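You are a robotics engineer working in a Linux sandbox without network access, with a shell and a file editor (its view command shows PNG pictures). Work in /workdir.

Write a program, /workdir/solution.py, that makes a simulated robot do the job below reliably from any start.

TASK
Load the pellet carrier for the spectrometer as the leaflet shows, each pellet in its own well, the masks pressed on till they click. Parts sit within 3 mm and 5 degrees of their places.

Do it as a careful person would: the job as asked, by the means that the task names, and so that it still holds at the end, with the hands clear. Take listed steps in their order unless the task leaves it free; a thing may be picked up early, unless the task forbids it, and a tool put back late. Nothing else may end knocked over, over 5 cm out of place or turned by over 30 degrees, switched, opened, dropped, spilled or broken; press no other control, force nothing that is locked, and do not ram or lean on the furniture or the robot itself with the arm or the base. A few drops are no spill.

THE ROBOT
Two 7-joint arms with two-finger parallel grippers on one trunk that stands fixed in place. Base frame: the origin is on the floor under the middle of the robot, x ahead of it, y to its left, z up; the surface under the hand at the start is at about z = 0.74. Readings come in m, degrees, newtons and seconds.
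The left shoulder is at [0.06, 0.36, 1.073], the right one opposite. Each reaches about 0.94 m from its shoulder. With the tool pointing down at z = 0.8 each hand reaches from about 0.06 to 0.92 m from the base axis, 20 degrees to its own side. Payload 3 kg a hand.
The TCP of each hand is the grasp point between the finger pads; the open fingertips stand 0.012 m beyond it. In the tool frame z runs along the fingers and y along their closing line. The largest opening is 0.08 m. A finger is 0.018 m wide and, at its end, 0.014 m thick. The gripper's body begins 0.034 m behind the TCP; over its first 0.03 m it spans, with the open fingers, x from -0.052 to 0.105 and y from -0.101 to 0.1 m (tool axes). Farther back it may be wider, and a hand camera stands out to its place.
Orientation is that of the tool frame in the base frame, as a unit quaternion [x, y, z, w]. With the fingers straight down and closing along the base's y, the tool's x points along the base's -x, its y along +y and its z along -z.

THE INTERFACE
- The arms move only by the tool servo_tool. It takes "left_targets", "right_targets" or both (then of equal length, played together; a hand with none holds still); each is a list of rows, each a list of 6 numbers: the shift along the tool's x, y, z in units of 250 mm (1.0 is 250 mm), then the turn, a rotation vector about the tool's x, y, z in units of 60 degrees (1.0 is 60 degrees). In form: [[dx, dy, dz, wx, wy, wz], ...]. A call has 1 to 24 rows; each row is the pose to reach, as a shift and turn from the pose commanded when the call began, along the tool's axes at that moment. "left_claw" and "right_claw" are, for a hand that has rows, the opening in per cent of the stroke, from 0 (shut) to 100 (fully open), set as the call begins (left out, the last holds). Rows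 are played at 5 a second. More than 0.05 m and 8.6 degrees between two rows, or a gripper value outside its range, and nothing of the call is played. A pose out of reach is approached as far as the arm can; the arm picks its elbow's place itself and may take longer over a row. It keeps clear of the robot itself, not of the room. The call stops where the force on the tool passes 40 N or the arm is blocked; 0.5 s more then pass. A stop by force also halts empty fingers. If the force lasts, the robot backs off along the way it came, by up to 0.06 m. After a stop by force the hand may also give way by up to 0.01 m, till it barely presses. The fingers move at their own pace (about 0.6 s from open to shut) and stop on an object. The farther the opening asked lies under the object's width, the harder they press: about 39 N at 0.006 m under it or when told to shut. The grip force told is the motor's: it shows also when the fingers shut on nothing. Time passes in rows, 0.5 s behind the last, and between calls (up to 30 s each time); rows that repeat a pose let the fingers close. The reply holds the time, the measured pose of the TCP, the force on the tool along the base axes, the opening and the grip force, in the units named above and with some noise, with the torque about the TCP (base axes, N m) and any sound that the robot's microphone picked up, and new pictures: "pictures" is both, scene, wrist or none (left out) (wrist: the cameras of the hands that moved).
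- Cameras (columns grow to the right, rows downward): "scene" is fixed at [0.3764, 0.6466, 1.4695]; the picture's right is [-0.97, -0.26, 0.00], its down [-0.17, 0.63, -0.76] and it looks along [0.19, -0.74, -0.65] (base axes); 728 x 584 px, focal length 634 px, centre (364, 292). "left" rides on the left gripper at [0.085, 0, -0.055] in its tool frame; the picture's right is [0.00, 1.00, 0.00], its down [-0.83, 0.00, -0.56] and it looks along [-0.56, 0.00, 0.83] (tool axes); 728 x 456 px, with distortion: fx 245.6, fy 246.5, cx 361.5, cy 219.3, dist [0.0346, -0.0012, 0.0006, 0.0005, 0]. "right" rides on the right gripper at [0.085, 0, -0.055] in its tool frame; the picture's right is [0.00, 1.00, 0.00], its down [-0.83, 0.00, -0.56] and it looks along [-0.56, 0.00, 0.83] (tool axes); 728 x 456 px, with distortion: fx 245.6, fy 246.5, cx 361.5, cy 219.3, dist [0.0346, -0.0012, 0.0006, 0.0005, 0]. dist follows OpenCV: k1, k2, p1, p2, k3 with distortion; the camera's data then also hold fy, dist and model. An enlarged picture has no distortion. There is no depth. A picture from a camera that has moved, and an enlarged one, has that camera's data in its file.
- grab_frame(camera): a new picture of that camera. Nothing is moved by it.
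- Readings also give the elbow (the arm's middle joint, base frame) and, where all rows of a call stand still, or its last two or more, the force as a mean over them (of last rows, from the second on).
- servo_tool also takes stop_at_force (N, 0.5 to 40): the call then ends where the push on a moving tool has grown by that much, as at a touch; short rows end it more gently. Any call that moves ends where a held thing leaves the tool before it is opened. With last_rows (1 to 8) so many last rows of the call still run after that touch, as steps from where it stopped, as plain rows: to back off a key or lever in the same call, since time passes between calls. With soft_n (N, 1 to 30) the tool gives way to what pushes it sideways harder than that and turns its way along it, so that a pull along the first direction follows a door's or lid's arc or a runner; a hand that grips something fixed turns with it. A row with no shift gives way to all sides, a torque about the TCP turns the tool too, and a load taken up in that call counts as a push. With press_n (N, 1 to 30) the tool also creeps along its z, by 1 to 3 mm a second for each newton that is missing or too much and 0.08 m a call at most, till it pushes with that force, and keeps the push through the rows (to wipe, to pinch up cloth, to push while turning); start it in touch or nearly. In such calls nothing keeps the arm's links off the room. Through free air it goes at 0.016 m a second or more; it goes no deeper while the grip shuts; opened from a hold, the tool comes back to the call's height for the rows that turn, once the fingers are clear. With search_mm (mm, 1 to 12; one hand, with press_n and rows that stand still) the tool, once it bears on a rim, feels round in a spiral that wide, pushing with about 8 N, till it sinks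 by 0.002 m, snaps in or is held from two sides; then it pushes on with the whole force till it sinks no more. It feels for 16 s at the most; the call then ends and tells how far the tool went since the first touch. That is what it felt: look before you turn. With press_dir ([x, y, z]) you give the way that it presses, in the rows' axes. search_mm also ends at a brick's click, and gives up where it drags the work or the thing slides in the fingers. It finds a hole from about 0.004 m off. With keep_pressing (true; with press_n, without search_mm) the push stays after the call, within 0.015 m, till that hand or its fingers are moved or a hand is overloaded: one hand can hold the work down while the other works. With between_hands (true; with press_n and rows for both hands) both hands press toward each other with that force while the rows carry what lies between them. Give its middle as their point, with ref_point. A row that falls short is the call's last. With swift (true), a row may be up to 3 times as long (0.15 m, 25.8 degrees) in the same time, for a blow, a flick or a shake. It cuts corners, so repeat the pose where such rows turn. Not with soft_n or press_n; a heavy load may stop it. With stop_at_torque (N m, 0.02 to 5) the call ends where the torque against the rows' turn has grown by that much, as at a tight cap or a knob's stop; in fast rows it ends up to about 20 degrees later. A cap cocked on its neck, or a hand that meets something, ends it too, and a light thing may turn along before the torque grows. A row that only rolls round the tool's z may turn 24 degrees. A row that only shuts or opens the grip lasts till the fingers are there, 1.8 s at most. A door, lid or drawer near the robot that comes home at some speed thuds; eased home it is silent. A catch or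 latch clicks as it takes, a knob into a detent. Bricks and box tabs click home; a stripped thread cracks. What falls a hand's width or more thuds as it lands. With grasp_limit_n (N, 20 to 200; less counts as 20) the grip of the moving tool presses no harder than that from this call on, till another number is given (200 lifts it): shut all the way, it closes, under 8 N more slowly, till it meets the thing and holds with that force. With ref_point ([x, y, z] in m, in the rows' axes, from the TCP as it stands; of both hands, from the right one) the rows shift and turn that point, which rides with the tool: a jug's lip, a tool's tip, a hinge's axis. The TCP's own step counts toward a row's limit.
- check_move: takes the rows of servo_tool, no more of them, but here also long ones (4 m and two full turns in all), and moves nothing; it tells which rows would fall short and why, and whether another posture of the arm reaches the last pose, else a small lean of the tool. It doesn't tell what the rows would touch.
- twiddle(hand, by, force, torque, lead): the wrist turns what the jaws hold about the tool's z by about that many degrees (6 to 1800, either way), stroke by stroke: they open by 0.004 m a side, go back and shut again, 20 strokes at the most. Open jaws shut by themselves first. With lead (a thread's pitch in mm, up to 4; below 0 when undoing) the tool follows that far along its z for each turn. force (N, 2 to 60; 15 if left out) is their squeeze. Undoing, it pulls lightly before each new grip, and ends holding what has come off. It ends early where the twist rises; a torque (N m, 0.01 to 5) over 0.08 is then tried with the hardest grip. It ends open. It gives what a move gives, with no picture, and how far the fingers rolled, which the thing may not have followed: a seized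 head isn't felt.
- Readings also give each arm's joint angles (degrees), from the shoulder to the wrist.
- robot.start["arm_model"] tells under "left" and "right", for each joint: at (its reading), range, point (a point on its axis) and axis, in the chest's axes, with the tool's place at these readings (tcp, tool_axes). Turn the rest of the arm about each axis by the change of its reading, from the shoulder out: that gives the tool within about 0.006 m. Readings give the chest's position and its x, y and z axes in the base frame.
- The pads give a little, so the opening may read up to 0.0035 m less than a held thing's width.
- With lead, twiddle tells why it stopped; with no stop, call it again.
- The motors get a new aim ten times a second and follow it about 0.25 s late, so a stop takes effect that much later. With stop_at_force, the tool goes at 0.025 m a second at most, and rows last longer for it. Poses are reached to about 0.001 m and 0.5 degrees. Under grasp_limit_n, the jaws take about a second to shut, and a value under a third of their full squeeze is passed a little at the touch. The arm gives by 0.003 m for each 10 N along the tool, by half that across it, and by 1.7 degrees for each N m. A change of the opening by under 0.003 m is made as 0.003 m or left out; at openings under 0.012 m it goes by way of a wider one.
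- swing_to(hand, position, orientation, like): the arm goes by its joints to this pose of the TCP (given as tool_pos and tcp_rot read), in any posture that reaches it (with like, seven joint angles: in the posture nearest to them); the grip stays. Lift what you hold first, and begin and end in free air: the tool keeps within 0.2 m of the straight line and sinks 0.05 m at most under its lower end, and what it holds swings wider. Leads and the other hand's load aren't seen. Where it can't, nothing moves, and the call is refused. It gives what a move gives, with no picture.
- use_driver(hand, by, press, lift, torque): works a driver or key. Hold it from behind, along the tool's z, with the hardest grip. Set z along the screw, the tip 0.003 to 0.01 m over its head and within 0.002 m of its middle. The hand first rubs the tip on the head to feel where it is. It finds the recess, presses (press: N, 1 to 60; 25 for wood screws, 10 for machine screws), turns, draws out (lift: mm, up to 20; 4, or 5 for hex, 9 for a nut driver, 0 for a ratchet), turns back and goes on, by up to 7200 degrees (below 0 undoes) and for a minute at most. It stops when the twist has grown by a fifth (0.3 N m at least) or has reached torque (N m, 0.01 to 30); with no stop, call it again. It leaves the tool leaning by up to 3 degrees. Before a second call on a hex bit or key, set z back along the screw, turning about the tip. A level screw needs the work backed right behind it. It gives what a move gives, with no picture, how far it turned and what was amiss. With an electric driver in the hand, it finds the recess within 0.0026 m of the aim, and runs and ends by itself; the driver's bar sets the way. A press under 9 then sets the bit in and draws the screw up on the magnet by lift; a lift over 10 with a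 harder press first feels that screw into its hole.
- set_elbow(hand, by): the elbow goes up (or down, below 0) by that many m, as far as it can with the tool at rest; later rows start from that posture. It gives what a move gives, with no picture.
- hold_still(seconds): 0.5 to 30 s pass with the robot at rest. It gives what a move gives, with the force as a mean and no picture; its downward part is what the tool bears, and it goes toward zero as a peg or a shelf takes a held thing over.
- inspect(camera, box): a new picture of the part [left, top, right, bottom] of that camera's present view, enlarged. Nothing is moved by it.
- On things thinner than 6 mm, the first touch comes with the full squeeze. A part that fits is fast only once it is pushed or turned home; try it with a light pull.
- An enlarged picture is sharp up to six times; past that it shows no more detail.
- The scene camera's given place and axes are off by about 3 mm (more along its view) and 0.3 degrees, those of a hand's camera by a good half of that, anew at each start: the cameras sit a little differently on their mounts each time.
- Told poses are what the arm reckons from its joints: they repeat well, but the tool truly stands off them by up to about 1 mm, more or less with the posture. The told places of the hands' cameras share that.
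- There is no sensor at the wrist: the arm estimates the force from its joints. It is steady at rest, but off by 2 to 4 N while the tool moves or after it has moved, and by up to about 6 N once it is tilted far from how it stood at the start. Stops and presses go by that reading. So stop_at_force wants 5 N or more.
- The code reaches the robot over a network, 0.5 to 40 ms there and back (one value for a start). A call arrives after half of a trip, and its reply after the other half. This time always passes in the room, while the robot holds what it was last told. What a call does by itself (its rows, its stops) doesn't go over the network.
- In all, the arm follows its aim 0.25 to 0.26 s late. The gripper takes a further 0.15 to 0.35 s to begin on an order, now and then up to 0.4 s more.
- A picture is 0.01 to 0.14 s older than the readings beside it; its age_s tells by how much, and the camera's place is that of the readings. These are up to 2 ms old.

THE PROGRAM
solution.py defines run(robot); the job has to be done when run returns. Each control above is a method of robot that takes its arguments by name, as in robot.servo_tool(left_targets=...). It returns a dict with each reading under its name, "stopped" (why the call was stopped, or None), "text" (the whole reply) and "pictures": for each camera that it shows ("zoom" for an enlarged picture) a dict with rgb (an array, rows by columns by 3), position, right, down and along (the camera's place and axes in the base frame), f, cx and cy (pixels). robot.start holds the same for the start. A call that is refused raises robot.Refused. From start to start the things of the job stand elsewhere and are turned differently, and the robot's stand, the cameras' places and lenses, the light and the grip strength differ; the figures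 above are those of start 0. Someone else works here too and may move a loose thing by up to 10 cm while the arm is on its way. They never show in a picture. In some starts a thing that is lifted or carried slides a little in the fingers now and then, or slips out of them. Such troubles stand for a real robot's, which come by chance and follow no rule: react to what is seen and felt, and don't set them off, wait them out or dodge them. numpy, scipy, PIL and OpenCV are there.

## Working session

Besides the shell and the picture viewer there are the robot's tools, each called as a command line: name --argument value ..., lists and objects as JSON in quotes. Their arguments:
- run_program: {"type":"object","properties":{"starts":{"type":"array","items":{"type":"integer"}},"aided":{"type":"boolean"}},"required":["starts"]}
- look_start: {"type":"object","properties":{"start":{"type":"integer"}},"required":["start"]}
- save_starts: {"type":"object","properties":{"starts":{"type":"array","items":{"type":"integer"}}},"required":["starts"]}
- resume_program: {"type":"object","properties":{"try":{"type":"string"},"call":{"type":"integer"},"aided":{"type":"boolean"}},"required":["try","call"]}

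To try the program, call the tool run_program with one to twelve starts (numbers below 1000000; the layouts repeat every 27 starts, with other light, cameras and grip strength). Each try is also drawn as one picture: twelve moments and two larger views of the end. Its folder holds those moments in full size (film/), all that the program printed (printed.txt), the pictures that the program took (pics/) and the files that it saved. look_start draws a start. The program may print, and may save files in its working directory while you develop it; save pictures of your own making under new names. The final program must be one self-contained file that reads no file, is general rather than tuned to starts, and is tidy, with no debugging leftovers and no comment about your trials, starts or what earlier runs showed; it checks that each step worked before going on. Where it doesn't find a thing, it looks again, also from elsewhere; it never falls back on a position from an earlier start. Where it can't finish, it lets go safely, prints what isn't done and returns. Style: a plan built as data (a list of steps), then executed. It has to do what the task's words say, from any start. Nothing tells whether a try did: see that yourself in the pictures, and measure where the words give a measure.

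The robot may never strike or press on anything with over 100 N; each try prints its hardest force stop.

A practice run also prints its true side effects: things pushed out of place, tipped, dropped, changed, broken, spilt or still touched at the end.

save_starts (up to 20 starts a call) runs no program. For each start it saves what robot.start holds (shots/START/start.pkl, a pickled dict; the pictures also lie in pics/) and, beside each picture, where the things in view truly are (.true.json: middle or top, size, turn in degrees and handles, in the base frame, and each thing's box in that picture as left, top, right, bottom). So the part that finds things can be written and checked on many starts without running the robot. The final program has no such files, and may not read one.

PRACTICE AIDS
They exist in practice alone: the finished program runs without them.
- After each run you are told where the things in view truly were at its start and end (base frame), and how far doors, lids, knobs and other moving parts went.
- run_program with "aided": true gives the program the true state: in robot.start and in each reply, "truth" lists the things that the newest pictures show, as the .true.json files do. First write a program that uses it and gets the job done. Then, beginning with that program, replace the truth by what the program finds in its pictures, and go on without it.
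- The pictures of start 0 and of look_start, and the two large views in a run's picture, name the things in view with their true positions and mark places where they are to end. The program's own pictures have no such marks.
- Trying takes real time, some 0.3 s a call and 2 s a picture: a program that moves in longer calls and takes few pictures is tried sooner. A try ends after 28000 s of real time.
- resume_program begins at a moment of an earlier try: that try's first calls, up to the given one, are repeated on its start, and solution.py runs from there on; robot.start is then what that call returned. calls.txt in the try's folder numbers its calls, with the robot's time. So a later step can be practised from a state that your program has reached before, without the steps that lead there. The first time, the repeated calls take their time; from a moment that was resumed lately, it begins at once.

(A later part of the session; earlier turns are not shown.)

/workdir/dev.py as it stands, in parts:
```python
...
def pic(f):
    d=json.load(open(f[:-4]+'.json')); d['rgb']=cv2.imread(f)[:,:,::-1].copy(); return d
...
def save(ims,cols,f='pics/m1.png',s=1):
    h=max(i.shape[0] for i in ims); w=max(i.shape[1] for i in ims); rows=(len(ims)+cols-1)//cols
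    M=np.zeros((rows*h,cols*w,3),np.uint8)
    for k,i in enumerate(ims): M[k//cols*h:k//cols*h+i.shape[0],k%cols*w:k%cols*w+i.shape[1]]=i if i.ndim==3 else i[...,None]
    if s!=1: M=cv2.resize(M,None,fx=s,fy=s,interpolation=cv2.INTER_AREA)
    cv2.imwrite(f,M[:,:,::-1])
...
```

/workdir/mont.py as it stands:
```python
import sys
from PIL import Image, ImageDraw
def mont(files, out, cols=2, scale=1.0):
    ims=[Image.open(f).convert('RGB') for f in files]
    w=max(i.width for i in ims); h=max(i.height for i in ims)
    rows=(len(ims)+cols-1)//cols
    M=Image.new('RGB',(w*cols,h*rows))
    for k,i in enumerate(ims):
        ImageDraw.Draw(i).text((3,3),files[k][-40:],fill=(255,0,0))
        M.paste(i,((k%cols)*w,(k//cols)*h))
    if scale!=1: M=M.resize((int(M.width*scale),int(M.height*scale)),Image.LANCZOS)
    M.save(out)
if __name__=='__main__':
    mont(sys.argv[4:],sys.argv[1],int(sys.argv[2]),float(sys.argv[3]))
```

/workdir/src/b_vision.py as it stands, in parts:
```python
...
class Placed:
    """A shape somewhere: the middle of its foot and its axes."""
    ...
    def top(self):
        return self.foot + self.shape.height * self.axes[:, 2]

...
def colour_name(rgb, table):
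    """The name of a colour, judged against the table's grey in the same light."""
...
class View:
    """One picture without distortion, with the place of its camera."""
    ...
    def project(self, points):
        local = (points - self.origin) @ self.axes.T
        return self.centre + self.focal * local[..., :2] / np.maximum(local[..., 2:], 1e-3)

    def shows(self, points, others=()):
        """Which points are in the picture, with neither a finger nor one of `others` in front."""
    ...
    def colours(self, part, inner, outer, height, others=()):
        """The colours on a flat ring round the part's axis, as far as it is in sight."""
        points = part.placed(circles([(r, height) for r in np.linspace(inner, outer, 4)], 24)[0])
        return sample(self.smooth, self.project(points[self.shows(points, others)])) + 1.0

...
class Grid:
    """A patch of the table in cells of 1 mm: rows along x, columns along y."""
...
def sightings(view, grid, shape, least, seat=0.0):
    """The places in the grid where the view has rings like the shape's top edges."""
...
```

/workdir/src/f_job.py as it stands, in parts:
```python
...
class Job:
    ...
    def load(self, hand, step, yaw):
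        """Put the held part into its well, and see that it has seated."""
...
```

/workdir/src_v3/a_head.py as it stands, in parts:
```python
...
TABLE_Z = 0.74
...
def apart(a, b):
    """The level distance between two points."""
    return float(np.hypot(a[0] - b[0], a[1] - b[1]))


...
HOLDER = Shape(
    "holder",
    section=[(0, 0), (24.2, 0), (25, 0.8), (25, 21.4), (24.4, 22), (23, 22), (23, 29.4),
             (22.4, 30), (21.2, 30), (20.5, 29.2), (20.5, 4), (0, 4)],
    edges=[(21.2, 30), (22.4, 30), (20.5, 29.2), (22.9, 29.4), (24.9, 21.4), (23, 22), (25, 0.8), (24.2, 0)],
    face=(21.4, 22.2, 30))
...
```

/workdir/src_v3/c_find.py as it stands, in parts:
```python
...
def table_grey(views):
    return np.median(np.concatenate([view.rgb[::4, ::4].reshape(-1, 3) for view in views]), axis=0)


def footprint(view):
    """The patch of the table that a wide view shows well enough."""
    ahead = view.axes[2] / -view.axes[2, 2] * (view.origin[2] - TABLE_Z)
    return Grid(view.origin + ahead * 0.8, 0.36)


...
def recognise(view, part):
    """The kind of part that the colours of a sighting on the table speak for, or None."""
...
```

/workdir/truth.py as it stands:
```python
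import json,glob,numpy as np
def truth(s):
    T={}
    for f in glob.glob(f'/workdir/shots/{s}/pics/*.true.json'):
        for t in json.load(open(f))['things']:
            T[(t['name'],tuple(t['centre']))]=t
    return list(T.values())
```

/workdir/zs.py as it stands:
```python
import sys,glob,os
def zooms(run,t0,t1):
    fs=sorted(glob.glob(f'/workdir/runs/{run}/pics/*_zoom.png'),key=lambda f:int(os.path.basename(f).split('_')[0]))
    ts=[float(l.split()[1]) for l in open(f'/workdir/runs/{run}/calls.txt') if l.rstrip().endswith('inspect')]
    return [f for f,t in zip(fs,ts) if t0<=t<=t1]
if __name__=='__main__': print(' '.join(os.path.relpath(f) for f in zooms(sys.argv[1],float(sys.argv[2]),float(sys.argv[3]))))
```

```bash
cd /workdir && cat src/a_*.py src/b_*.py
```

```text
"""Load the spectrometer's pellet carrier as its leaflet shows.

Five steel holders go into the wells, a spacer ring into each holder, the five
pellets onto the rings and a mask over each pellet, pressed on till it clicks.
Everything is found with the hand cameras. Lengths are in m and angles in
degrees; heights are counted from the table top.
"""
from collections import Counter
from copy import copy
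from dataclasses import dataclass, field, replace
from functools import cached_property, partial
from itertools import combinations, islice, permutations, product

import cv2
import numpy as np
from scipy.ndimage import maximum_filter
from scipy.optimize import least_squares
from scipy.spatial.transform import Rotation

MM = 0.001
TABLE_Z = 0.74
UP = np.array([0.0, 0.0, 1.0])
norm = np.linalg.norm


def heading(angle):
    """The level unit vector that points this many degrees left of ahead."""
    return np.array([np.cos(np.radians(angle)), np.sin(np.radians(angle)), 0.0])


def bearing(vector):
    return np.degrees(np.arctan2(vector[1], vector[0]))


def wrapped(angle):
    return (angle + 180) % 360 - 180


def unit(vectors):
    return vectors / norm(vectors, axis=-1, keepdims=True)


def frames(normals):
    """Axes (as columns) whose third ones are these normals."""
    side = unit(np.cross(UP, normals) + [0, 1e-9, 0])
    return np.stack([np.cross(side, normals), side, normals], axis=-1)


def at_height(point, height):
    return np.array([point[0], point[1], TABLE_Z + height])


def apart(a, b):
    """The level distance between two points."""
    return float(np.hypot(a[0] - b[0], a[1] - b[1]))


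class Setback(Exception):
    """Something did not go as planned; the message says what was seen or felt."""


# ---------------------------------------------------------------- the things

class Shape:
    """A turned part. Its section, edges and top face are (radius, height) in mm."""

    def __init__(self, name, section, edges, face, reversible=False):
        self.name, self.reversible = name, reversible
        self.edges = np.array(edges) * MM
        self.face = np.array(face) * MM
        self.radius, self.height = np.max(section, axis=0) * MM
        self.section = np.zeros((400, 400), np.uint8)
        cv2.fillPoly(self.section, [np.round(np.array(section) * 10).astype(np.int32)], 1)
        self.section = cv2.erode(self.section, np.ones((5, 5), np.uint8))

    def contains(self, points):
        """Which of these points, in the part's own frame, lie in its material."""
        radius = np.round(np.hypot(points[..., 0], points[..., 1]) * 1e4).astype(int)
        height = np.round(points[..., 2] * 1e4).astype(int)
        return (height > 0) & (self.section[height.clip(0, 399), radius.clip(0, 399)] > 0)


WELL = Shape(
    "well",
    section=[(0, 0), (38, 0), (38, 21), (27.1, 21), (25.6, 19.5), (25.6, 9), (0, 9)],
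    edges=[(27.1, 21), (25.6, 19.5), (25.6, 9)],
    face=(29, 32, 21))
HOLDER = Shape(
    "holder",
    section=[(0, 0), (24.2, 0), (25, 0.8), (25, 21.4), (24.4, 22), (23, 22), (23, 29.4),
             (22.4, 30), (21.2, 30), (20.5, 29.2), (20.5, 4), (0, 4)],
    edges=[(21.2, 30), (22.4, 30), (20.5, 29.2), (22.9, 29.4), (24.9, 21.4), (23, 22), (25, 0.8), (24.2, 0)],
    face=(21.4, 22.2, 30))
SPACER = Shape(
    "spacer",
    section=[(11.9, 0), (19, 0), (20, 1), (20, 17), (19, 18), (11.9, 18)],
    edges=[(11.9, 18), (19, 18), (20, 17), (20, 1), (19, 0), (11.9, 0)],
    face=(13.5, 17.5, 18), reversible=True)
PELLET = Shape(
    "pellet",
    section=[(0, 0), (19, 0), (20, 1), (20, 13), (19, 14), (0, 14)],
    edges=[(16.4, 14), (19, 14), (20, 13), (20, 1), (19, 0), (16.4, 0)],
    face=(2, 13, 14), reversible=True)
MASK = Shape(
    "mask",
    section=[(24, 0), (26, 0), (26, 16), (25, 17), (16.1, 17), (15, 15.8), (15, 14.3),
             (23.3, 14.3), (23.3, 1)],
    edges=[(16.1, 17), (25, 17), (26, 16), (15, 15.8), (15, 14.3), (26, 0)],
    face=(17.5, 23.5, 17))
PARTS = (HOLDER, SPACER, PELLET, MASK)

# The height of each shape's foot in a loaded well.
SEAT = {WELL: 0.0, HOLDER: 9 * MM, SPACER: 13 * MM, PELLET: 31 * MM, MASK: 31 * MM}
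WELLS, WELL_PITCH = (1, 2, 3, 4, 5), 68 * MM
GRIP_MIDDLE, GRIP_HEIGHT = 179 * MM, 34 * MM
# The carrier's body and its grip, in mm from the third well: along, across and up.
CARRIER_BOXES = np.array([[(-171, -46, -50), (171, 40, 21)], [(-190, -36, -50), (-168, 32, 34)]]) * MM
LEAFLET_SLANT, LEAFLET_LEAN = 0.30, 30.0

# From well 1, at the blue grip: iron ore, limestone, bauxite, manganese ore, copper ore.
PELLET_ORDER = ("red", "white", "orange", "black", "green")


# -------------------------------------------------------------------- seeing

# A thing's support is the share of its outline that lies on edges of the picture. This much can come
# by chance, this much confirms a thing where it is expected, and this much shows one anywhere.
CHANCE_SUPPORT, LEAST_SUPPORT, SURE_SUPPORT = 0.3, 0.33, 0.37


@dataclass(eq=False)
class Placed:
    """A shape somewhere: the middle of its foot and its axes."""
    shape: Shape
    foot: np.ndarray
    axes: np.ndarray = field(default_factory=lambda: np.eye(3))
    support: float = 0.0
    kind: str = ""

    def placed(self, points):
        """Where these points of its own frame lie."""
        return self.foot + points @ self.axes.T

    def contains(self, points):
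        return self.shape.contains((points - self.foot) @ self.axes)

    def distance(self, points):
        """How far these points are from the cylinder that encloses it."""
        local = (points - self.foot) @ self.axes
        beside = np.hypot(local[..., 0], local[..., 1]) - self.shape.radius
        over = np.abs(local[..., 2] - self.shape.height / 2) - self.shape.height / 2
        return np.hypot(beside.clip(0), over.clip(0)) + np.maximum(beside, over).clip(None, 0)

    def turned_over(self):
        return replace(self, foot=self.top, axes=self.axes * [1, -1, -1])

    def facing(self, direction):
        """The same, with its top towards this direction if both its ends are alike."""
        return self.turned_over() if self.shape.reversible and self.axes[:, 2] @ direction < 0 else self

    @property
    def middle(self):
        return self.foot + self.shape.height / 2 * self.axes[:, 2]

    @property
    def top(self):
        return self.foot + self.shape.height * self.axes[:, 2]

    @property
    def seen(self):
        """Whether its support confirms it; a well, black in black, shows less of its outline."""
        return self.support > LEAST_SUPPORT * (0.7 if self.shape is WELL else 1)

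    @property
    def lean(self):
        return float(np.degrees(np.arccos(np.clip(self.axes[2, 2], -1, 1))))


def is_seated(part, seat):
    rise = part.foot[2] - seat.foot[2]
    return apart(part.foot, seat.foot) < 3.5 * MM and abs(rise) < 3 * MM and part.lean < 4


def circles(rings, count):
    """Points on (radius, height) rings, and the tangents there."""
    angle = np.linspace(0, 2 * np.pi, count, endpoint=False)
    cos, sin = np.cos(angle), np.sin(angle)
    points = [np.stack([r * cos, r * sin, np.full(count, z)], axis=1) for r, z in rings]
    return np.concatenate(points), np.tile(np.stack([-sin, cos, 0 * cos], axis=1), (len(rings), 1))


def sample(image, pixels):
    """The image between its pixels; zero outside of it."""
    shape = pixels.shape[:-1] + image.shape[2:]
    if not pixels.size:
        return np.zeros(shape)
    flat = pixels.reshape(-1, pixels.shape[-2], 2).astype(np.float32)
    return cv2.remap(image, flat, None, cv2.INTER_LINEAR).reshape(shape)


def edge_field(rgb, blur):
    """Edge strength (0 to 1, thinned) times the cosine and sine of twice its direction."""
    smooth = cv2.GaussianBlur(np.sqrt(rgb.astype(np.float32) + 8), (0, 0), blur)
    gradient = cv2.Scharr(smooth, -1, 1, 0) / 32 + 1j * cv2.Scharr(smooth, -1, 0, 1) / 32
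    doubled = (gradient ** 2).sum(axis=2)
    size = np.sqrt(np.abs(doubled)) + 1e-6
    faint = 3 * np.median(size[rgb.any(axis=2)]) + 0.05 / blur
    around = cv2.getStructuringElement(cv2.MORPH_ELLIPSE, (2 * round(2 * blur) + 1,) * 2)
    doubled /= cv2.dilate(size, around) * (size + faint)
    return np.dstack([doubled.real, doubled.imag]).astype(np.float32)


def colour_name(rgb, table):
    """The name of a colour, judged against the table's grey in the same light."""
    relative = np.float32(rgb / table)
    hue, saturation, value = cv2.cvtColor(relative.reshape(1, 1, 3), cv2.COLOR_RGB2HSV)[0, 0]
    if saturation < 0.3:
        return "white" if value > 1.05 else "black" if value < 0.8 else "grey"
    for limit, name in ((14, "red"), (35, "orange"), (75, "brass"), (185, "green"), (280, "blue")):
        if hue < limit:
            return name
    return "red"


class View:
    """One picture without distortion, with the place of its camera."""

    def __init__(self, picture, mount=np.zeros(6), hides=None, grey=None):
        self.rgb = np.ascontiguousarray(picture["rgb"])
        self.smooth = cv2.GaussianBlur(self.rgb, (0, 0), 1.0)
        self.focal = picture["f"]
        self.centre = np.array([picture["cx"], picture["cy"]]) - 0.5
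        self.told = (np.array(picture["position"]),
                     Rotation.from_matrix([picture[k] for k in ("right", "down", "along")]))
        self.hides = hides
        self.grey = grey
        self.fields = {}
        self.remount(mount)

    def remount(self, mount):
        """Correct the told camera by a shift and a turn along its own axes."""
        position, axes = self.told
        self.origin = position + axes.inv().apply(mount[:3])
        self.axes = (Rotation.from_rotvec(mount[3:]) * axes).as_matrix()

    def project(self, points):
        local = (points - self.origin) @ self.axes.T
        return self.centre + self.focal * local[..., :2] / np.maximum(local[..., 2:], 1e-3)

    def shows(self, points, others=()):
        """Which points are in the picture, with neither a finger nor one of `others` in front."""
        pixels = self.project(points)
        shown = ((pixels > 3) & (pixels < np.array(self.rgb.shape[1::-1]) - 4)).all(axis=-1)
        back = unit(self.origin - points)
        for thing in others:
            rays = points[:, None] + back[:, None] * np.arange(0.5, 70, 0.7)[:, None] * MM
            shown &= ~thing.contains(rays).any(axis=1)
        if self.hides is not None:
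            shown &= ~self.hides(points, self.origin)
        return shown

    def edges(self, blur):
        if blur not in self.fields:
            self.fields[blur] = edge_field(self.rgb, blur)
        return self.fields[blur]

    def coarse_blur(self, point):
        """The blur, in pixels, that spreads an edge at this point over about a millimetre."""
        return round(float(np.clip(0.45 * self.focal * MM / norm(point - self.origin), 1.0, 2.5)), 1)

    def outline(self, part, others=(), count=60):
        """The part's edges that this view can see, in the part's own frame."""
        points, tangents = circles(part.shape.edges, count)
        shown = self.shows(part.placed(points), (part, *others))
        return points[shown], tangents[shown]

    def expected(self, points, tangents):
        """The pixels and edge field values of edges through these points along these tangents."""
        pixels = self.project(points)
        dx, dy = np.moveaxis(self.project(points + tangents * 0.1 * MM) - pixels, -1, 0)
        doubled = np.stack([dy * dy - dx * dx, -2 * dx * dy], axis=-1)
        return pixels, doubled / (dx * dx + dy * dy + 1e-12)[..., None]

    def agreement(self, points, tangents, blur):
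        """How well the picture has edges that run through these points along these tangents."""
        pixels, values = self.expected(points, tangents)
        return np.einsum("...k,...k", sample(self.edges(blur), pixels), values)

    def without(self, things, blur):
        """A copy of this view that lacks, at this blur, the edges which these things account for."""
        edges, drawn = self.edges(blur), np.zeros_like(self.edges(blur))
        for thing in things:
            stacked = [other for other in things if apart(other.foot, thing.foot) < 10 * MM]
            points, tangents = self.outline(thing, stacked, 120)
            for pixel, value in zip(*self.expected(thing.placed(points), tangents @ thing.axes.T)):
                cv2.circle(drawn, np.round(pixel).astype(int).tolist(), round(2 * blur), value.tolist(), -1)
        kept = np.sum(edges * drawn, axis=2) < 0.8 * norm(edges, axis=2)
        view = copy(self)
        view.fields = {blur: edges * kept[..., None]}
        return view

    def colours(self, part, inner, outer, height, others=()):
        """The colours on a flat ring round the part's axis, as far as it is in sight."""
        points = part.placed(circles([(r, height) for r in np.linspace(inner, outer, 4)], 24)[0])
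        return sample(self.smooth, self.project(points[self.shows(points, others)])) + 1.0

    def plan_view(self, grid, height):
        """The picture as if seen from straight above, true at this height; black where unseen."""
        pixels = self.project(grid.points(height))
        image = np.maximum(sample(self.rgb, pixels), 1)
        image[((pixels < 1) | (pixels > np.array(self.rgb.shape[1::-1]) - 2)).any(axis=-1)] = 0
        return image


def fit(views, guess, shift, turn=(0, 0), others=()):
    """Move a guess, within +-shift mm along and +-turn about its axes, onto the pictures' edges."""
    outlines = [(view, *view.outline(guess, others)) for view in views]
    outlines = [outline for outline in outlines if len(outline[1]) >= 25]
    if not outlines:
        return replace(guess, support=0.0)
    pivot = UP * guess.shape.height
    span = np.r_[np.array(shift) * MM, np.radians(turn)]
    grain = np.r_[[MM] * 3, [MM / guess.shape.radius] * 2]
    coarse = views[0].coarse_blur(guess.foot)

    def poses(offsets):
        turns = Rotation.from_rotvec(np.c_[offsets[:, 3:], np.zeros(len(offsets))]).as_matrix()
        axes = guess.axes @ turns
        return guess.foot + (offsets[:, :3] + pivot) @ guess.axes.T - axes @ pivot, axes

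    def scores(offsets, blur, every=1):
        feet, axes = poses(offsets)
        turned = axes.transpose(0, 2, 1)
        return np.hstack([view.agreement(feet[:, None] + points[::every] @ turned,
                                         tangents[::every] @ turned, blur)
                          for view, points, tangents in outlines]).mean(axis=1)

    random = np.random.default_rng(0)
    count = int(np.clip(3 * np.prod(np.maximum(2 * span / grain, 1)), 200, 20000 / len(views) ** 2))
    offsets = random.uniform(-span, span, (count, 5))
    kept = offsets[np.argsort(-scores(offsets, coarse, 3))[:12]]
    for step, blur, keep in ((0.8, coarse, 12), (0.5, coarse, 8), (0.35, 1.0, 6), (0.25, 1.0, 4),
                             (0.15, 1.0, 2), (0.1, 1.0, 1), (0.06, 1.0, 1), (0.04, 1.0, 1)):
        nudges = random.normal(size=(len(kept), 240 // len(kept), 5)) * step * grain
        nudges[:, 0] = 0
        offsets = np.clip(kept[:, None] + nudges, -span, span)
        rated = scores(offsets.reshape(-1, 5), blur).reshape(offsets.shape[:2])
        order = np.argsort(-rated.max(axis=1))[:keep]
        kept = offsets[order, rated.argmax(axis=1)[order]]
    feet, axes = poses(kept)
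    return replace(guess, foot=feet[0], axes=axes[0], support=float(rated.max()))


def confirm(views, part, shift, least):
    """A part on the table, measured anew within `shift` mm; None unless it is there and the right way up."""
    found = fit(views, part, (shift, shift, 1.5))
    if part.shape is MASK and fit(views, part.turned_over(), (shift, shift, 1.5)).support > found.support:
        return None
    return found if found.support > least else None


class Grid:
    """A patch of the table in cells of 1 mm: rows along x, columns along y."""

    def __init__(self, middle, half_size):
        self.low = np.array(middle[:2]) - half_size
        self.size = tuple(np.round(2 * np.ones(2) * half_size / MM).astype(int))

    def points(self, height):
        cells = np.indices(self.size).transpose(1, 2, 0)
        return np.dstack([self.low + cells * MM, np.full(self.size, TABLE_Z + height)])

    def place(self, cell, height=0.0):
        return at_height(self.low + np.array(cell) * MM, height)


def sightings(view, grid, shape, least, seat=0.0):
    """The places in the grid where the view has rings like the shape's top edges."""
    image = view.plan_view(grid, seat + shape.height)
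    seen = cv2.erode(image[..., 0].clip(0, 1), np.ones((9, 9), np.uint8))
    if not seen.any():
        return []
    edges = edge_field(image, 1.0) * seen[..., None]
    radii = shape.edges[shape.edges[:, 1] > shape.height - 2 * MM, 0] / MM
    row, column = np.mgrid[-32:33, -32:33]
    weight = sum(np.exp(-(np.hypot(row, column) - r) ** 2) for r in radii)
    kernel = weight / weight.sum() * np.exp(2j * np.arctan2(row, column))
    score = cv2.filter2D(edges[..., 0], -1, kernel.real) + cv2.filter2D(edges[..., 1], -1, kernel.imag)
    cells = np.argwhere((score == maximum_filter(score, 25)) & (score > least))
    return [Placed(shape, grid.place(cell, seat), support=float(score[tuple(cell)])) for cell in cells]
```

```bash
cd /workdir && cat src/d_*.py | sed -n 1,330p
```

```text
# ----------------------------------------------------------------- the hands

STROKE = 80 * MM
FINGERTIP, FINGER_HALF_WIDTH = 12 * MM, 9 * MM
FINGER_BOX = np.array([(-10, 0.5, -40), (10, 24, 12)]) * MM
ARM_SPAN, WRIST_OFFSET, TOOL_LENGTH = 0.719, 0.088, 0.207
TRAVEL, SURVEY_HEIGHT = 0.09, 0.29
GUARD_N = 8
# How far the arm's aim runs ahead of the tool for each newton that it presses with.
GIVE = 0.45 * MM
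# The joint angles at rest: the elbow up and every joint far from its ends.
REST_JOINTS = [-40, -15, 0, 145, 0, 52, -40]


def lattice(xs, ys, zs):
    return np.array(list(product(xs, ys, zs)), float) * MM


# Points on the gripper's body, the box at its back, its camera and the wrist, in the tool frame.
HAND_BODY = np.concatenate([
    lattice((-19, 0, 19), np.linspace(-102, 102, 21), [-35]),
    lattice((-22, 22), np.linspace(-104, 104, 15), (-60, -85, -112)),
    lattice((-54, -38), (-17, 0, 17), (-45, -65, -85)),
    lattice((73, 93), (-17, 0, 17), [-50]), lattice((50, 80, 109), (-17, 17), (-68, -86)),
    circles([(0.046, -0.108), (0.093, -0.135), (0.06, -0.18), (0.06, -0.25)], 16)[0]])
WRIST_BALL = circles([(0.02, -0.06), (0.045, -0.045), (0.062, -0.01)], 10)[0]


def finger_points(opening):
    """Points on both fingers, which thicken towards the body, in the tool frame."""
    return np.concatenate([
        lattice((-9.5, 0, 9.5), side * (opening / MM / 2 + np.array([0, 0.5, 1]) * (17 - z / 4)), [z])
        for side, z in product((1, -1), (12, 4, -4, -12, -20, -28))])


@dataclass
class Pose:
    """The TCP's place. At yaw 0 the camera is on the robot's side; a tilt raises the camera."""
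    position: np.ndarray
    yaw: float
    tilt: float = 0.0

    @cached_property
    def axes(self):
        return Rotation.from_euler("yz", [180 + self.tilt, self.yaw], degrees=True).as_matrix()

    @property
    def camera_side(self):
        return -heading(self.yaw)

    @property
    def tip_drop(self):
        """How far the fingertips' lowest corner lies under the TCP."""
        tilt = np.radians(self.tilt)
        return FINGERTIP * np.cos(tilt) + FINGER_HALF_WIDTH * abs(np.sin(tilt))

    def at(self, height):
        return replace(self, position=at_height(self.position, height))

    def moved(self, shift):
        return replace(self, position=self.position + shift)

    def steps_to(self, other, stride):
        """The poses on the straight way to another pose, which is the last of them."""
        shift, yaw, tilt = other.position - self.position, other.yaw - self.yaw, other.tilt - self.tilt
        count = int(max(norm(shift) / stride, np.hypot(yaw, tilt) / 7.5)) + 1
        return [Pose(self.position + k * shift, self.yaw + k * yaw, self.tilt + k * tilt)
                for k in np.arange(1, count + 1) / count]


class Hand:
    """One arm with its gripper and camera."""

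    def __init__(self, robot, side):
        start = robot.start
        self.robot, self.side = robot, side
        self.sign = 1 if side == "left" else -1
        self.shoulder = (np.array(start["chest position"])
                         + np.array(start["arm_model"][side]["point"][1]) @ np.array(start["chest axes"]))
        self.rest = Pose(at_height([0.40, self.sign * 0.64], SURVEY_HEIGHT), 0.0)
        self.held, self.clicked = None, False
        self.note(start)
        self.lens = start["pictures"][side]
        self.eye = (self.lens["position"] - self.pose.position) @ self.axes
        self.eye_axes = np.array([self.lens[k] for k in ("right", "down", "along")]) @ self.axes
        self.mount, self.calibrated = np.zeros(6), False
        self.grey = None

    def note(self, reply):
        """Take in the readings of a reply; the last joint tells how far the yaw has wound."""
        position = np.array(reply[self.side + "_tool_pos"])
        self.axes = Rotation.from_quat(reply[self.side + "_tcp_rot"]).as_matrix()
        wound = self.outward(position) + self.sign * reply[self.side + "_joint angles"][-1]
        self.pose = Pose(position, wound + wrapped(bearing(self.axes[:, 1]) - 90 - wound),
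                         np.degrees(np.arctan2(self.axes[2, 0], -self.axes[2, 2])))
        self.gap = reply[self.side + "_finger_gap"]
        self.pushing = reply[self.side + "_ft_force"][2]
        self.stopped = reply.get("stopped")
        self.clicked |= any(sound in str(reply.get("heard")) for sound in ("snap", "click"))

    @property
    def resting(self):
        return apart(self.pose.position, self.rest.position) < 0.02

    def outward(self, point):
        return bearing(point - self.shoulder)

    def turn(self, pose):
        """The yaw of a pose against the arm's direction, counted alike for both arms."""
        return self.sign * (pose.yaw - self.outward(pose.position))

    def wrist(self, pose):
        """The middle of the wrist, which stands off the tool's axis towards the shoulder."""
        along = pose.axes[:, 2]
        flange = pose.position - TOOL_LENGTH * along
        back = np.cross(along, np.cross(self.shoulder - flange, along))
        return flange + WRIST_OFFSET * back / norm(back)

    def spare_reach(self, pose):
        """How much farther the arm could stretch; below zero where the pose is out of its range."""
        least = -207 if pose.tilt > 20 else -198
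        if not least < self.turn(pose) < 102:
            return -1.0
        stretch = norm(self.wrist(pose) - self.shoulder)
        return min(ARM_SPAN - stretch, stretch - 0.22 - 0.0045 * abs(pose.tilt))

    def body(self, pose):
        """Points on the hand and the wrist at this pose."""
        return np.concatenate([pose.position + HAND_BODY @ pose.axes.T, self.wrist(pose) + WRIST_BALL])

    def play(self, poses, opening=None, **options):
        """Play poses as the rows of one call; True if it got to the last of them."""
        rows = [np.r_[(pose.position - self.pose.position) @ self.axes / 0.25,
                      Rotation.from_matrix(self.axes.T @ pose.axes).as_rotvec(degrees=True) / 60].tolist()
                for pose in poses]
        if opening is not None:
            options[self.side + "_claw"] = float(np.clip(100 * opening / STROKE, 0, 100))
        self.note(self.robot.servo_tool(**{self.side + "_targets": rows}, **options))
        if self.held and self.gap < 2 * self.held.shape.radius - 8 * MM:
            raise Setback(f"the {self.held.shape.name} has slipped out of the fingers")
        short = norm(self.pose.position - poses[-1].position)
        askew = np.degrees(Rotation.from_matrix(self.axes.T @ poses[-1].axes).magnitude())
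        return not self.stopped and short < 6 * MM and askew < 3

    def follow(self, *waypoints, stride=0.04, opening=None, **options):
        """Go straight from one waypoint to the next and settle; True if it got there."""
        poses = [pose for start, end in zip((self.pose, *waypoints), waypoints)
                 for pose in start.steps_to(end, stride)] + [waypoints[-1]]
        for k in range(0, len(poses), 20):
            arrived = self.play(self.pose.steps_to(poses[k], 0.045) + poses[k + 1:k + 20], opening, **options)
            if self.stopped:
                break
        return arrived

    def swing_to_rest(self):
        """Go to the resting pose by the joints, which brings the elbow back up."""
        self.note(self.robot.swing_to(hand=self.side, position=self.rest.position.tolist(), like=REST_JOINTS,
                                      orientation=Rotation.from_matrix(self.rest.axes).as_quat().tolist()))

    def feel(self, *waypoints, stride=5 * MM):
        """Like follow, but slowly, and stopping at a touch."""
        return self.follow(*waypoints, stride=stride, stop_at_force=GUARD_N)

    def push(self, force, **options):
        """Press down with this force; then ease off, so that the hand stays put when it lets go."""
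        self.play([self.pose] * 8, press_n=force, **options)
        for _ in range(3):
            if self.pushing > 5:
                self.play([self.pose.moved(GIVE * self.pushing * UP)] * 2)

    def set_fingers(self, opening):
        """Open or shut the fingers where the hand is, and wait till they stand."""
        self.play([self.pose] * 2, opening)
        for _ in range(4):
            before = self.gap
            self.play([self.pose])
            if abs(self.gap - before) < 0.7 * MM:
                break

    def grips(self, shape):
        return abs(self.gap - 2 * shape.radius + MM) < 2.5 * MM

    def take(self, part):
        """Note that the fingers have shut on this part, which centres it between them."""
        normal = unit(self.axes.T @ part.facing(-self.axes[:, 2]).axes[:, 2] * [1, 0, 1])
        middle = (part.middle - self.pose.position) @ self.axes * [1, 0, 1]
        axes = np.array([np.cross([0, -1, 0], normal), [0, -1, 0], normal]).T
        self.held = replace(part, foot=middle - part.shape.height / 2 * normal, axes=axes)
        self.clicked = False

    def to_tool(self, part):
        return replace(part, foot=(part.foot - self.pose.position) @ self.axes, axes=self.axes.T @ part.axes)

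    def to_base(self, part):
        return replace(part, foot=self.pose.position + self.axes @ part.foot, axes=self.axes @ part.axes)

    def view(self, box):
        """An enlarged picture of this part of the camera's view."""
        picture = self.robot.inspect(camera=self.side, box=[int(round(edge)) for edge in box])
        position, axes, gap = self.pose.position, self.axes, self.gap

        def hides(points, eye):
            rays = (np.linspace(points, eye, 60) - position) @ axes
            rays[..., 1] = np.abs(rays[..., 1]) - gap / 2
            return (box_distance(rays, *FINGER_BOX) < 0).any(axis=0)

        return View(picture["pictures"]["zoom"], self.mount, hides, self.grey)

    def look_around(self):
        """The middle of the camera's view, clear of the fingers."""
        rows, columns = self.lens["rgb"].shape[:2]
        return self.view([0.187 * columns, 0, 0.813 * columns, 0.625 * rows])

    def look_at(self, point, radius):
        """An enlarged picture of what lies within this radius of a point."""
        x, y, depth = self.eye_axes @ ((point - self.pose.position) @ self.axes - self.eye)
        lens, ray = self.lens, np.array([x, y]) / depth
        middle = [lens["cx"], lens["cy"]] + lens["f"] * ray * (1 + lens["dist"][0] * ray @ ray)
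        half = lens["f"] * radius / depth * np.sqrt(1 + ray @ ray) * np.array([1.6, 1.0])
        size = lens["rgb"].shape[1::-1]
        return self.view([*np.clip(middle - half, 0, size), *np.clip(middle + half, 0, size)])

    def look_at_part(self, part):
        return self.look_at(part.middle, part.shape.radius + 18 * MM)

    def calibrate(self, views, sighted):
        """Set the camera's mount so that all views put the sighted thing in one place; the misfit."""
        seen = [view.axes @ (part.top - view.origin) for view, part in zip(views, sighted)]
        top = at_height(np.mean([part.top for part in sighted], axis=0), sighted[0].shape.height)

        def misfits(unknowns):
            errors = [unknowns[:3] / (2 * MM), unknowns[3:6] / np.radians(0.2), unknowns[8:] / MM]
            for view, point in zip(views, seen):
                view.remount(unknowns[:6])
                told = view.axes @ (top + unknowns[6:] - view.origin)
                errors += [(told[:2] / told[2] * point[2] - point[:2]) / (0.2 * MM),
                           [(norm(told) - norm(point)) / (0.4 * MM)]]
            return np.concatenate(errors)

        result = least_squares(misfits, np.zeros(9), x_scale=MM)
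        self.mount = result.x[:6]
        return float(np.abs(result.fun).max())
```

```bash
cd /workdir && cat > t40.py <<'E'
from dev import *
from zs import zooms
run='025_start23'; H=np.array([0.947,0.277,TABLE_Z])
Z=zooms(run,0,1e9); wide=[f for f in Z if json.load(open(f[:-4]+'.json'))['position'][2]>1.05]
ims=[]
for k in range(0,len(wide),4):
    vs=[View(pic(f)) for f in wide[k:k+4]]; g=table_grey(vs)
    for f,v in zip(wide[k:k+4],vs):
        v.grey=g
        p=Placed(HOLDER,H); u=v.project(p.top[None])[0]; fp=footprint(v)
        inside=((H[:2]-fp.low)>0.03).all() and ((H[:2]-fp.low)<0.69).all()
        if not v.shows(p.top[None])[0] or v.origin[0]<0.5: continue
        s=[q for q in sightings(v,Grid(H,0.08),HOLDER,0.1) if apart(q.foot,H)<0.012]
        line=f"{os.path.basename(f)} o={v.origin[:2]} px={u.round()} infoot={inside}"
        for q in s:
            face=v.colours(q,*HOLDER.face); around=v.colours(q,0.030,0.039,0.0,[q]); t=np.median(around,axis=0)
            line+=f" sup={q.support:.2f} rec={recognise(v,q)} nface={len(face)} nar={len(around)} table/grey={t.mean()/g.mean():.2f} col={colour_name(np.median(face,axis=0),t)} rel={np.median(face,axis=0)/t} p92={np.percentile(around.sum(axis=1),92)/t.sum():.2f}"
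        print(line)
        x,y=u.round().astype(int); P=np.pad(v.rgb,((60,60),(60,60),(0,0)))
        ims.append(cv2.resize(P[y:y+120,x:x+120],None,fx=2.5,fy=2.5,interpolation=cv2.INTER_CUBIC))
save(ims[:12],4)
E
python t40.py
```

```text
009_zoom.png o=[0.5956 0.0511] px=[560. 445.] infoot=True sup=0.23 rec=None nface=60 nar=69 table/grey=0.85 col=white rel=[1.3161 1.2931 1.3025] p92=1.10
012_zoom.png o=[0.5938 0.3305] px=[314. 447.] infoot=True sup=0.21 rec=None nface=60 nar=69 table/grey=0.90 col=white rel=[1.25   1.2283 1.2353] p92=1.10
270_zoom.png o=[0.5956 0.0503] px=[558. 448.] infoot=True sup=0.21 rec=None nface=52 nar=69 table/grey=0.79 col=white rel=[1.3081 1.2941 1.3038] p92=1.09
272_zoom.png o=[0.5961 0.3313] px=[314. 448.] infoot=True sup=0.18 rec=None nface=57 nar=69 table/grey=0.81 col=white rel=[1.2614 1.2644 1.2469] p92=1.10
451_zoom.png o=[ 0.6255 -0.009 ] px=[621. 430.] infoot=True sup=0.40 rec=holder nface=96 nar=69 table/grey=0.75 col=white rel=[1.4367 1.4177 1.4384] p92=1.27
453_zoom.png o=[0.6256 0.2706] px=[365. 426.] infoot=True sup=0.41 rec=holder nface=96 nar=69 table/grey=0.76 col=white rel=[1.3951 1.3875 1.4054] p92=1.13
643_zoom.png o=[0.5956 0.0512] px=[558. 447.] infoot=True sup=0.25 rec=None nface=60 nar=69 table/grey=0.80 col=white rel=[1.3023 1.2733 1.275 ] p92=1.12
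645_zoom.png o=[0.5955 0.3308] px=[314. 444.] infoot=True sup=0.23 rec=None nface=68 nar=69 table/grey=0.81 col=white rel=[1.1724 1.157  1.1438] p92=1.11
856_zoom.png o=[ 0.6256 -0.0087] px=[618. 427.] infoot=True sup=0.46 rec=holder nface=96 nar=69 table/grey=0.78 col=white rel=[1.4583 1.4345 1.4487] p92=1.26
858_zoom.png o=[0.6253 0.27  ] px=[366. 427.] infoot=True sup=0.42 rec=holder nface=96 nar=70 table/grey=0.75 col=white rel=[1.4161 1.3938 1.4054] p92=1.15
```

View /workdir/pics/m1.png

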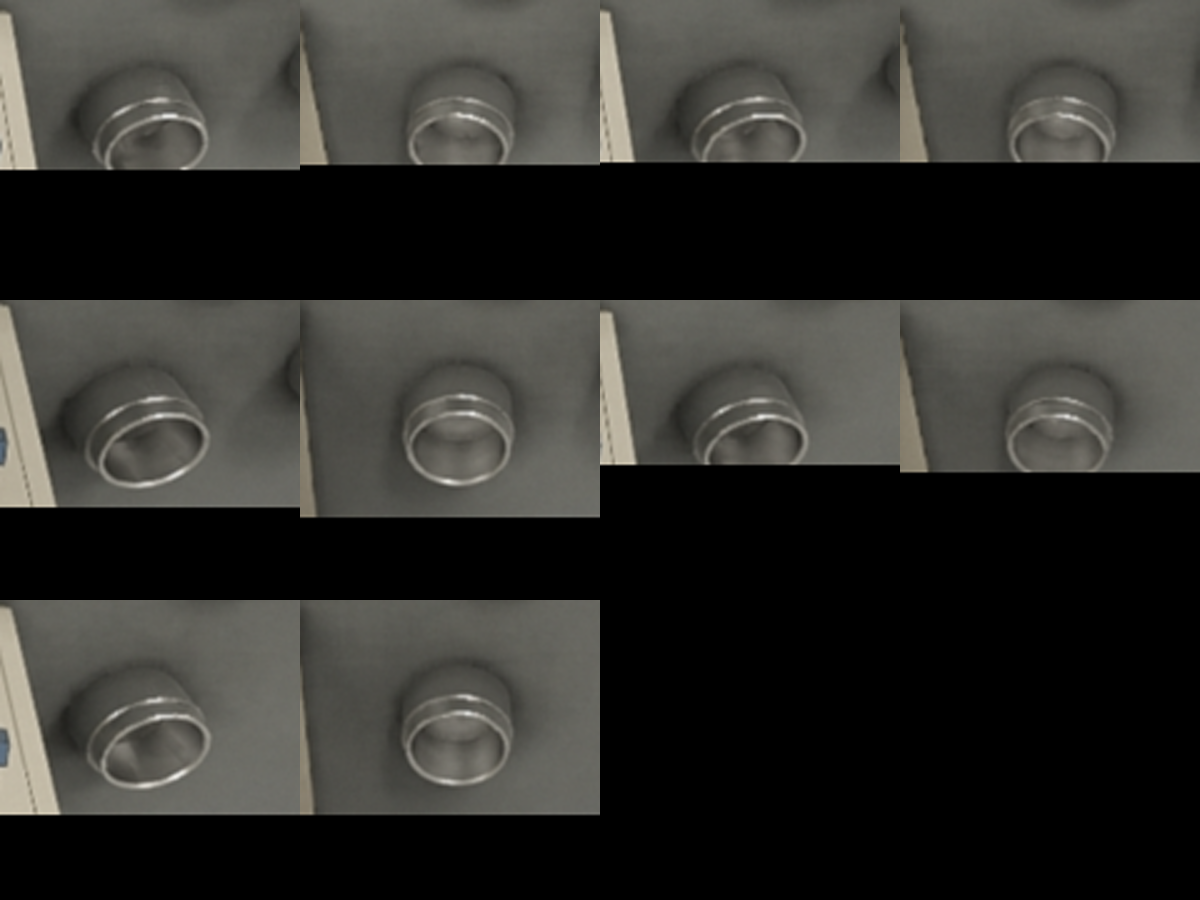

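```bash
cd /workdir && python mont.py pics/m2.png 2 0.9 runs/025_start23/pics/009_zoom.png runs/025_start23/pics/012_zoom.png runs/025_start23/pics/453_zoom.png runs/025_start23/pics/021_zoom.png; cat src/e_*.py
```

```text
# ------------------------------------------------------------------ planning

# How high over a part's foot the fingertips grip it, so that they stay clear when it is loaded.
TIP_HEIGHT = {HOLDER: 13.5 * MM, SPACER: 10 * MM, PELLET: 7 * MM, MASK: 4 * MM}
# Tilts of the tool, each with the turns from the arm's direction at which it gives more reach.
TILTS = {0: range(-195, 100, 10),
         **{tilt: range(-205, -120, 5) for tilt in (15, 25, 35, 43, 50)},
         **{tilt: range(-70, 71, 10) for tilt in (-15, -25, -32)}}
ANY_TURN = range(-190, 86, 5)
PLAY = 8 * MM
LOOK_BACK = 35 * MM
# Nothing is set down nearer to the robot than this, for the table ends there.
NEAR_EDGE = 0.40
# The kinds given to a fallen part, to be stood on the table before it is used, and to a thing to keep off.
STRAY, OBSTACLE = "stray", "obstacle"


def upright_tilt(axis):
    """The tool's tilt at which a part stands upright whose axis is this in the tool frame."""
    return np.degrees(np.arctan2(axis[0], -axis[2]))


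def laying_tilt(axis):
    """The tilt to set such a part down with, upright or else on its side, and the lean that is left."""
    upright = upright_tilt(axis)
    for lean in (0, 90, -90):
        if -47 < wrapped(upright + lean) < 65:
            tilt = np.clip(wrapped(upright + lean), min(TILTS), max(TILTS))
            return tilt, abs(wrapped(tilt - upright))
    return 0.0, abs(upright)


@dataclass
class Grasp:
    """A way to take a part. `aside` (-1, 0, 1) sets the wide open hand off to one side; `raised` up."""
    hand: Hand
    yaw: float
    tilt: float
    aside: int = 0
    raised: float = 0.0
    risk: float = 0.0

    def opening(self, part):
        return STROKE if self.aside else 2 * (part.shape.radius + PLAY)

    def depth(self, part):
        """How far the fingertips reach under the part's middle."""
        tip = TIP_HEIGHT[part.shape] / 2 + MM if self.tilt else TIP_HEIGHT[part.shape]
        return part.shape.height / 2 - tip + 6 * MM * np.sin(np.radians(part.lean)) - self.raised

    def pose(self, part):
        pose = Pose(part.middle, self.yaw, self.tilt)
        short = 9 * MM * np.sin(np.radians(self.tilt)) * pose.camera_side
        beside = self.aside * (STROKE / 2 - part.shape.radius - 4 * MM) * pose.axes[:, 1]
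        return pose.moved((pose.tip_drop - self.depth(part)) * UP - short + beside)


def viewpoint(point, yaw):
    """The pose from which the camera sees this point past whatever the fingers hold."""
    return Pose(at_height(point, TRAVEL) + LOOK_BACK * heading(yaw), yaw)


def loading_pose(held, foot, yaw):
    """The pose at which a held part stands upright with its foot at this point."""
    pose = Pose(foot, yaw, upright_tilt(held.axes[:, 2]))
    return pose.moved(-pose.axes @ held.foot)


def laying_pose(held, spot, yaw):
    """The pose at which a held part, or else a fingertip, comes to the table at this spot."""
    pose = Pose(spot, yaw, laying_tilt(held.axes[:, 2])[0])
    rise = abs(pose.axes[2] @ held.axes[:, 2])
    middle = held.shape.height / 2 * rise + held.shape.radius * np.sqrt(max(0, 1 - rise ** 2))
    pose = pose.moved(middle * UP - pose.axes @ held.middle)
    return pose.at(max(pose.position[2] - TABLE_Z, pose.tip_drop + 1.5 * MM))


class Bench:
    """What is known to be on the table, and the grasps and ways that it leaves free."""

    def __init__(self):
        self.carrier = None
        self.leaflets = []
        self.loose = []
        self.loaded = {well: [] for well in WELLS}
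        self.failed = []

    def seat(self, shape, well):
        """A shape at its place in a well."""
        return Placed(shape, self.carrier.wells[well] + SEAT[shape] * UP)

    def stack(self, well):
        """The well and the parts in it, from the bottom up."""
        return [self.seat(shape, well) for shape in (WELL, *self.loaded[well])]

    def locate(self, views, well):
        """Measure a well anew by its uppermost part, then more finely by its holder; False if unseen."""
        uppermost = len(self.loaded[well])
        for level, shift in ((uppermost, (14, 14, 3)), (min(1, uppermost), (1.2, 1.2, 2.5))):
            stack = self.stack(well)
            found = fit(views, stack.pop(level), shift, others=stack)
            if not found.seen:
                return False
            self.carrier.wells[well] = at_height(found.foot, 0)
        return True

    def distance(self, points, but=None):
        """How near these points come to anything on the table."""
        parts = self.loose + [part for well in WELLS for part in self.stack(well)[1:]]
        low = points[points[:, 2] < TABLE_Z + 0.09]
        nearest = [thing.distance(points).min() for thing in (self.carrier, *self.leaflets)]
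        return min(nearest + [part.distance(low).min(initial=1.0) for part in parts if part is not but])

    def room(self, hand, pose, opening, but=None):
        """The least distance between the hand at this pose and anything else."""
        body = hand.body(pose)
        fingers = pose.position + finger_points(opening) @ pose.axes.T
        return min(self.distance(np.concatenate([body, fingers]), but), body[:, 2].min() - TABLE_Z + 2 * MM)

    def rate(self, part, grasp):
        """How risky a grasp is; infinite where it can't be done."""
        hand, pose = grasp.hand, grasp.pose(part)
        axis = pose.axes.T @ part.facing(-pose.axes[:, 2]).axes[:, 2]
        lean = laying_tilt(axis)[1]
        spare = min(hand.spare_reach(pose), hand.spare_reach(pose.at(TRAVEL)))
        bite = grasp.depth(part) + part.shape.height / 2 * abs(part.axes[2, 2])
        if spare < MM or bite < 3.5 * MM or abs(axis[1]) > 0.25 or lean > max(15, part.lean - 50):
            return np.inf
        room = self.room(hand, pose, grasp.opening(part))
        room_shut = self.room(hand, pose, 2 * part.shape.radius, part) if part.kind == STRAY else PLAY
        if room < -3 * MM or room_shut < -6 * MM:
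            return np.inf
        cramped = (4 * max(0, PLAY - room) + 15 * max(0, MM - room_shut) + max(0, 14 * MM - spare)) / MM
        alike = [hand is other and abs(pose.yaw - bad.yaw) < 12 and abs(pose.tilt - bad.tilt) < 5
                 for other, bad in self.failed if apart(pose.position, bad.position) < 12 * MM]
        awkward = (0.2 * abs(grasp.tilt) + 0.01 * abs(hand.turn(pose) + 90) + 3 * grasp.raised / MM
                   + 50 * abs(axis[1]) + 0.5 * abs(wrapped(2 * lean) / 2 if lean < 45 else lean - 90))
        return cramped + awkward + 8 * len(alike) + 24 * sum(alike)

    def grasps(self, part, hands, tilts, offsets=((0, 0),)):
        """The grasps that reach a part, the safest first."""
        found = []
        for hand, tilt, offset in product(hands, tilts, offsets):
            for turn in sorted({*ANY_TURN, *TILTS[tilt]}) if part.lean > 8 else TILTS[tilt]:
                grasp = Grasp(hand, hand.outward(part.foot) + hand.sign * turn, tilt, *offset)
                grasp.risk = self.rate(part, grasp)
                found += [grasp] if grasp.risk < np.inf else []
        return sorted(found, key=lambda grasp: grasp.risk)

    def best_grasp(self, part, hands):
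        """The safest grasp, upright if that is safe enough; or None."""
        found = []
        last_resorts = [(0, 3 * MM), (0, 5 * MM), (0, 7 * MM)] if part.kind == STRAY else [(1, 0), (-1, 0)]
        for tilts, offsets, good in (([0], [(0, 0)], 3), (TILTS, [(0, 0)], 22), (TILTS, last_resorts, 0)):
            found = sorted(found + self.grasps(part, hands, tilts, offsets), key=lambda grasp: grasp.risk)
            if found and found[0].risk < good:
                break
        return found[0] if found else None

    def loading_yaw(self, hand, well):
        """The yaw, with the fingers across the carrier, at which a hand loads a well; or None."""
        place = self.carrier.wells[well]
        for turn, half_turns in product((0, 15, -15, 30, -30), range(-2, 3)):
            yaw = bearing(self.carrier.along) + 180 * half_turns + turn
            poses = (Pose(at_height(place, 0.035), yaw), viewpoint(place, yaw))
            if (min(hand.spare_reach(pose) for pose in poses) > 12 * MM
                    and self.room(hand, poses[1], STROKE) > PLAY):
                return yaw
        return None

    def free_spots(self, hand, loaders):
        """Places, nearest first, where a hand can put its part down for a loader; with its pose there."""
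        shape, here = hand.held.shape, hand.pose
        tilt, lean = laying_tilt(hand.held.axes[:, 2])
        turns = {*ANY_TURN, *TILTS[min(TILTS, key=lambda listed: abs(listed - tilt))]}
        clear, farthest = (22 * MM, 0.76) if lean < 45 else (45 * MM, 0.6)
        spots = [self.carrier.middle + [x, y, 0]
                 for x, y in product(np.arange(-0.22, 0.17, 0.02), np.arange(-0.3, 0.31, 0.02))]
        for spot in sorted(spots, key=lambda spot: apart(spot, here.position)):
            if (spot[0] < NEAR_EDGE or all(apart(spot, loader.shoulder) > farthest for loader in loaders)
                    or self.distance(spot[None] + 10 * MM * UP) < shape.radius + clear):
                continue
            there = Placed(shape, spot, kind=hand.held.kind)
            take = self.grasps(there, loaders, [0])
            if not take or take[0].risk >= 4:
                continue
            yaws = [hand.outward(spot) + hand.sign * turn for turn in turns]
            for yaw in sorted(yaws, key=lambda yaw: abs(yaw - here.yaw)):
                pose = laying_pose(hand.held, spot, yaw)
                if (min(hand.spare_reach(pose), hand.spare_reach(pose.at(TRAVEL))) > 10 * MM
                        and self.room(hand, pose, 2 * (shape.radius + PLAY)) > 5 * MM):
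                    yield there, pose
                    break

    def lookouts(self, hand, place):
        """Poses from which a hand sees a place from several sides, drawn back where they must be."""
        poses = []
        for turn in (80, -10, -100, -190):
            yaw = hand.outward(place) + hand.sign * turn
            options = [Pose(at_height(place, 0.15) - [back, 0, 0], yaw) for back in (0, 0.04, 0.08, 0.12)]
            poses += [pose for pose in options
                      if hand.spare_reach(pose) > 10 * MM and self.room(hand, pose, STROKE) > 2 * PLAY][:1]
        return poses

    def route(self, hand, goal):
        """Waypoints to a pose: straight if that is clear, else drawing back at either end."""
        if self.carrier is None:
            return [goal]
        start = hand.pose

        def margin(pose):
            return min(self.room(hand, pose, STROKE) - PLAY, hand.spare_reach(pose) - 5 * MM, 0)

        def worst(waypoints):
            return min(margin(pose) for a, b in zip((start, *waypoints), waypoints)
                       for pose in a.steps_to(b, 0.02))

        enough = min(margin(start), margin(goal)) - MM
        routes = []
        for first, last in sorted(product((0, 0.06, 0.12, 0.2), repeat=2), key=sum):
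            bends = [pose.moved([-back, 0, 0]) for pose, back in ((start, first), (goal, last)) if back]
            routes.append((worst([*bends, goal]), [*bends, goal]))
            if routes[-1][0] >= enough:
                break
        return max(routes, key=lambda route: route[0])[1]
```

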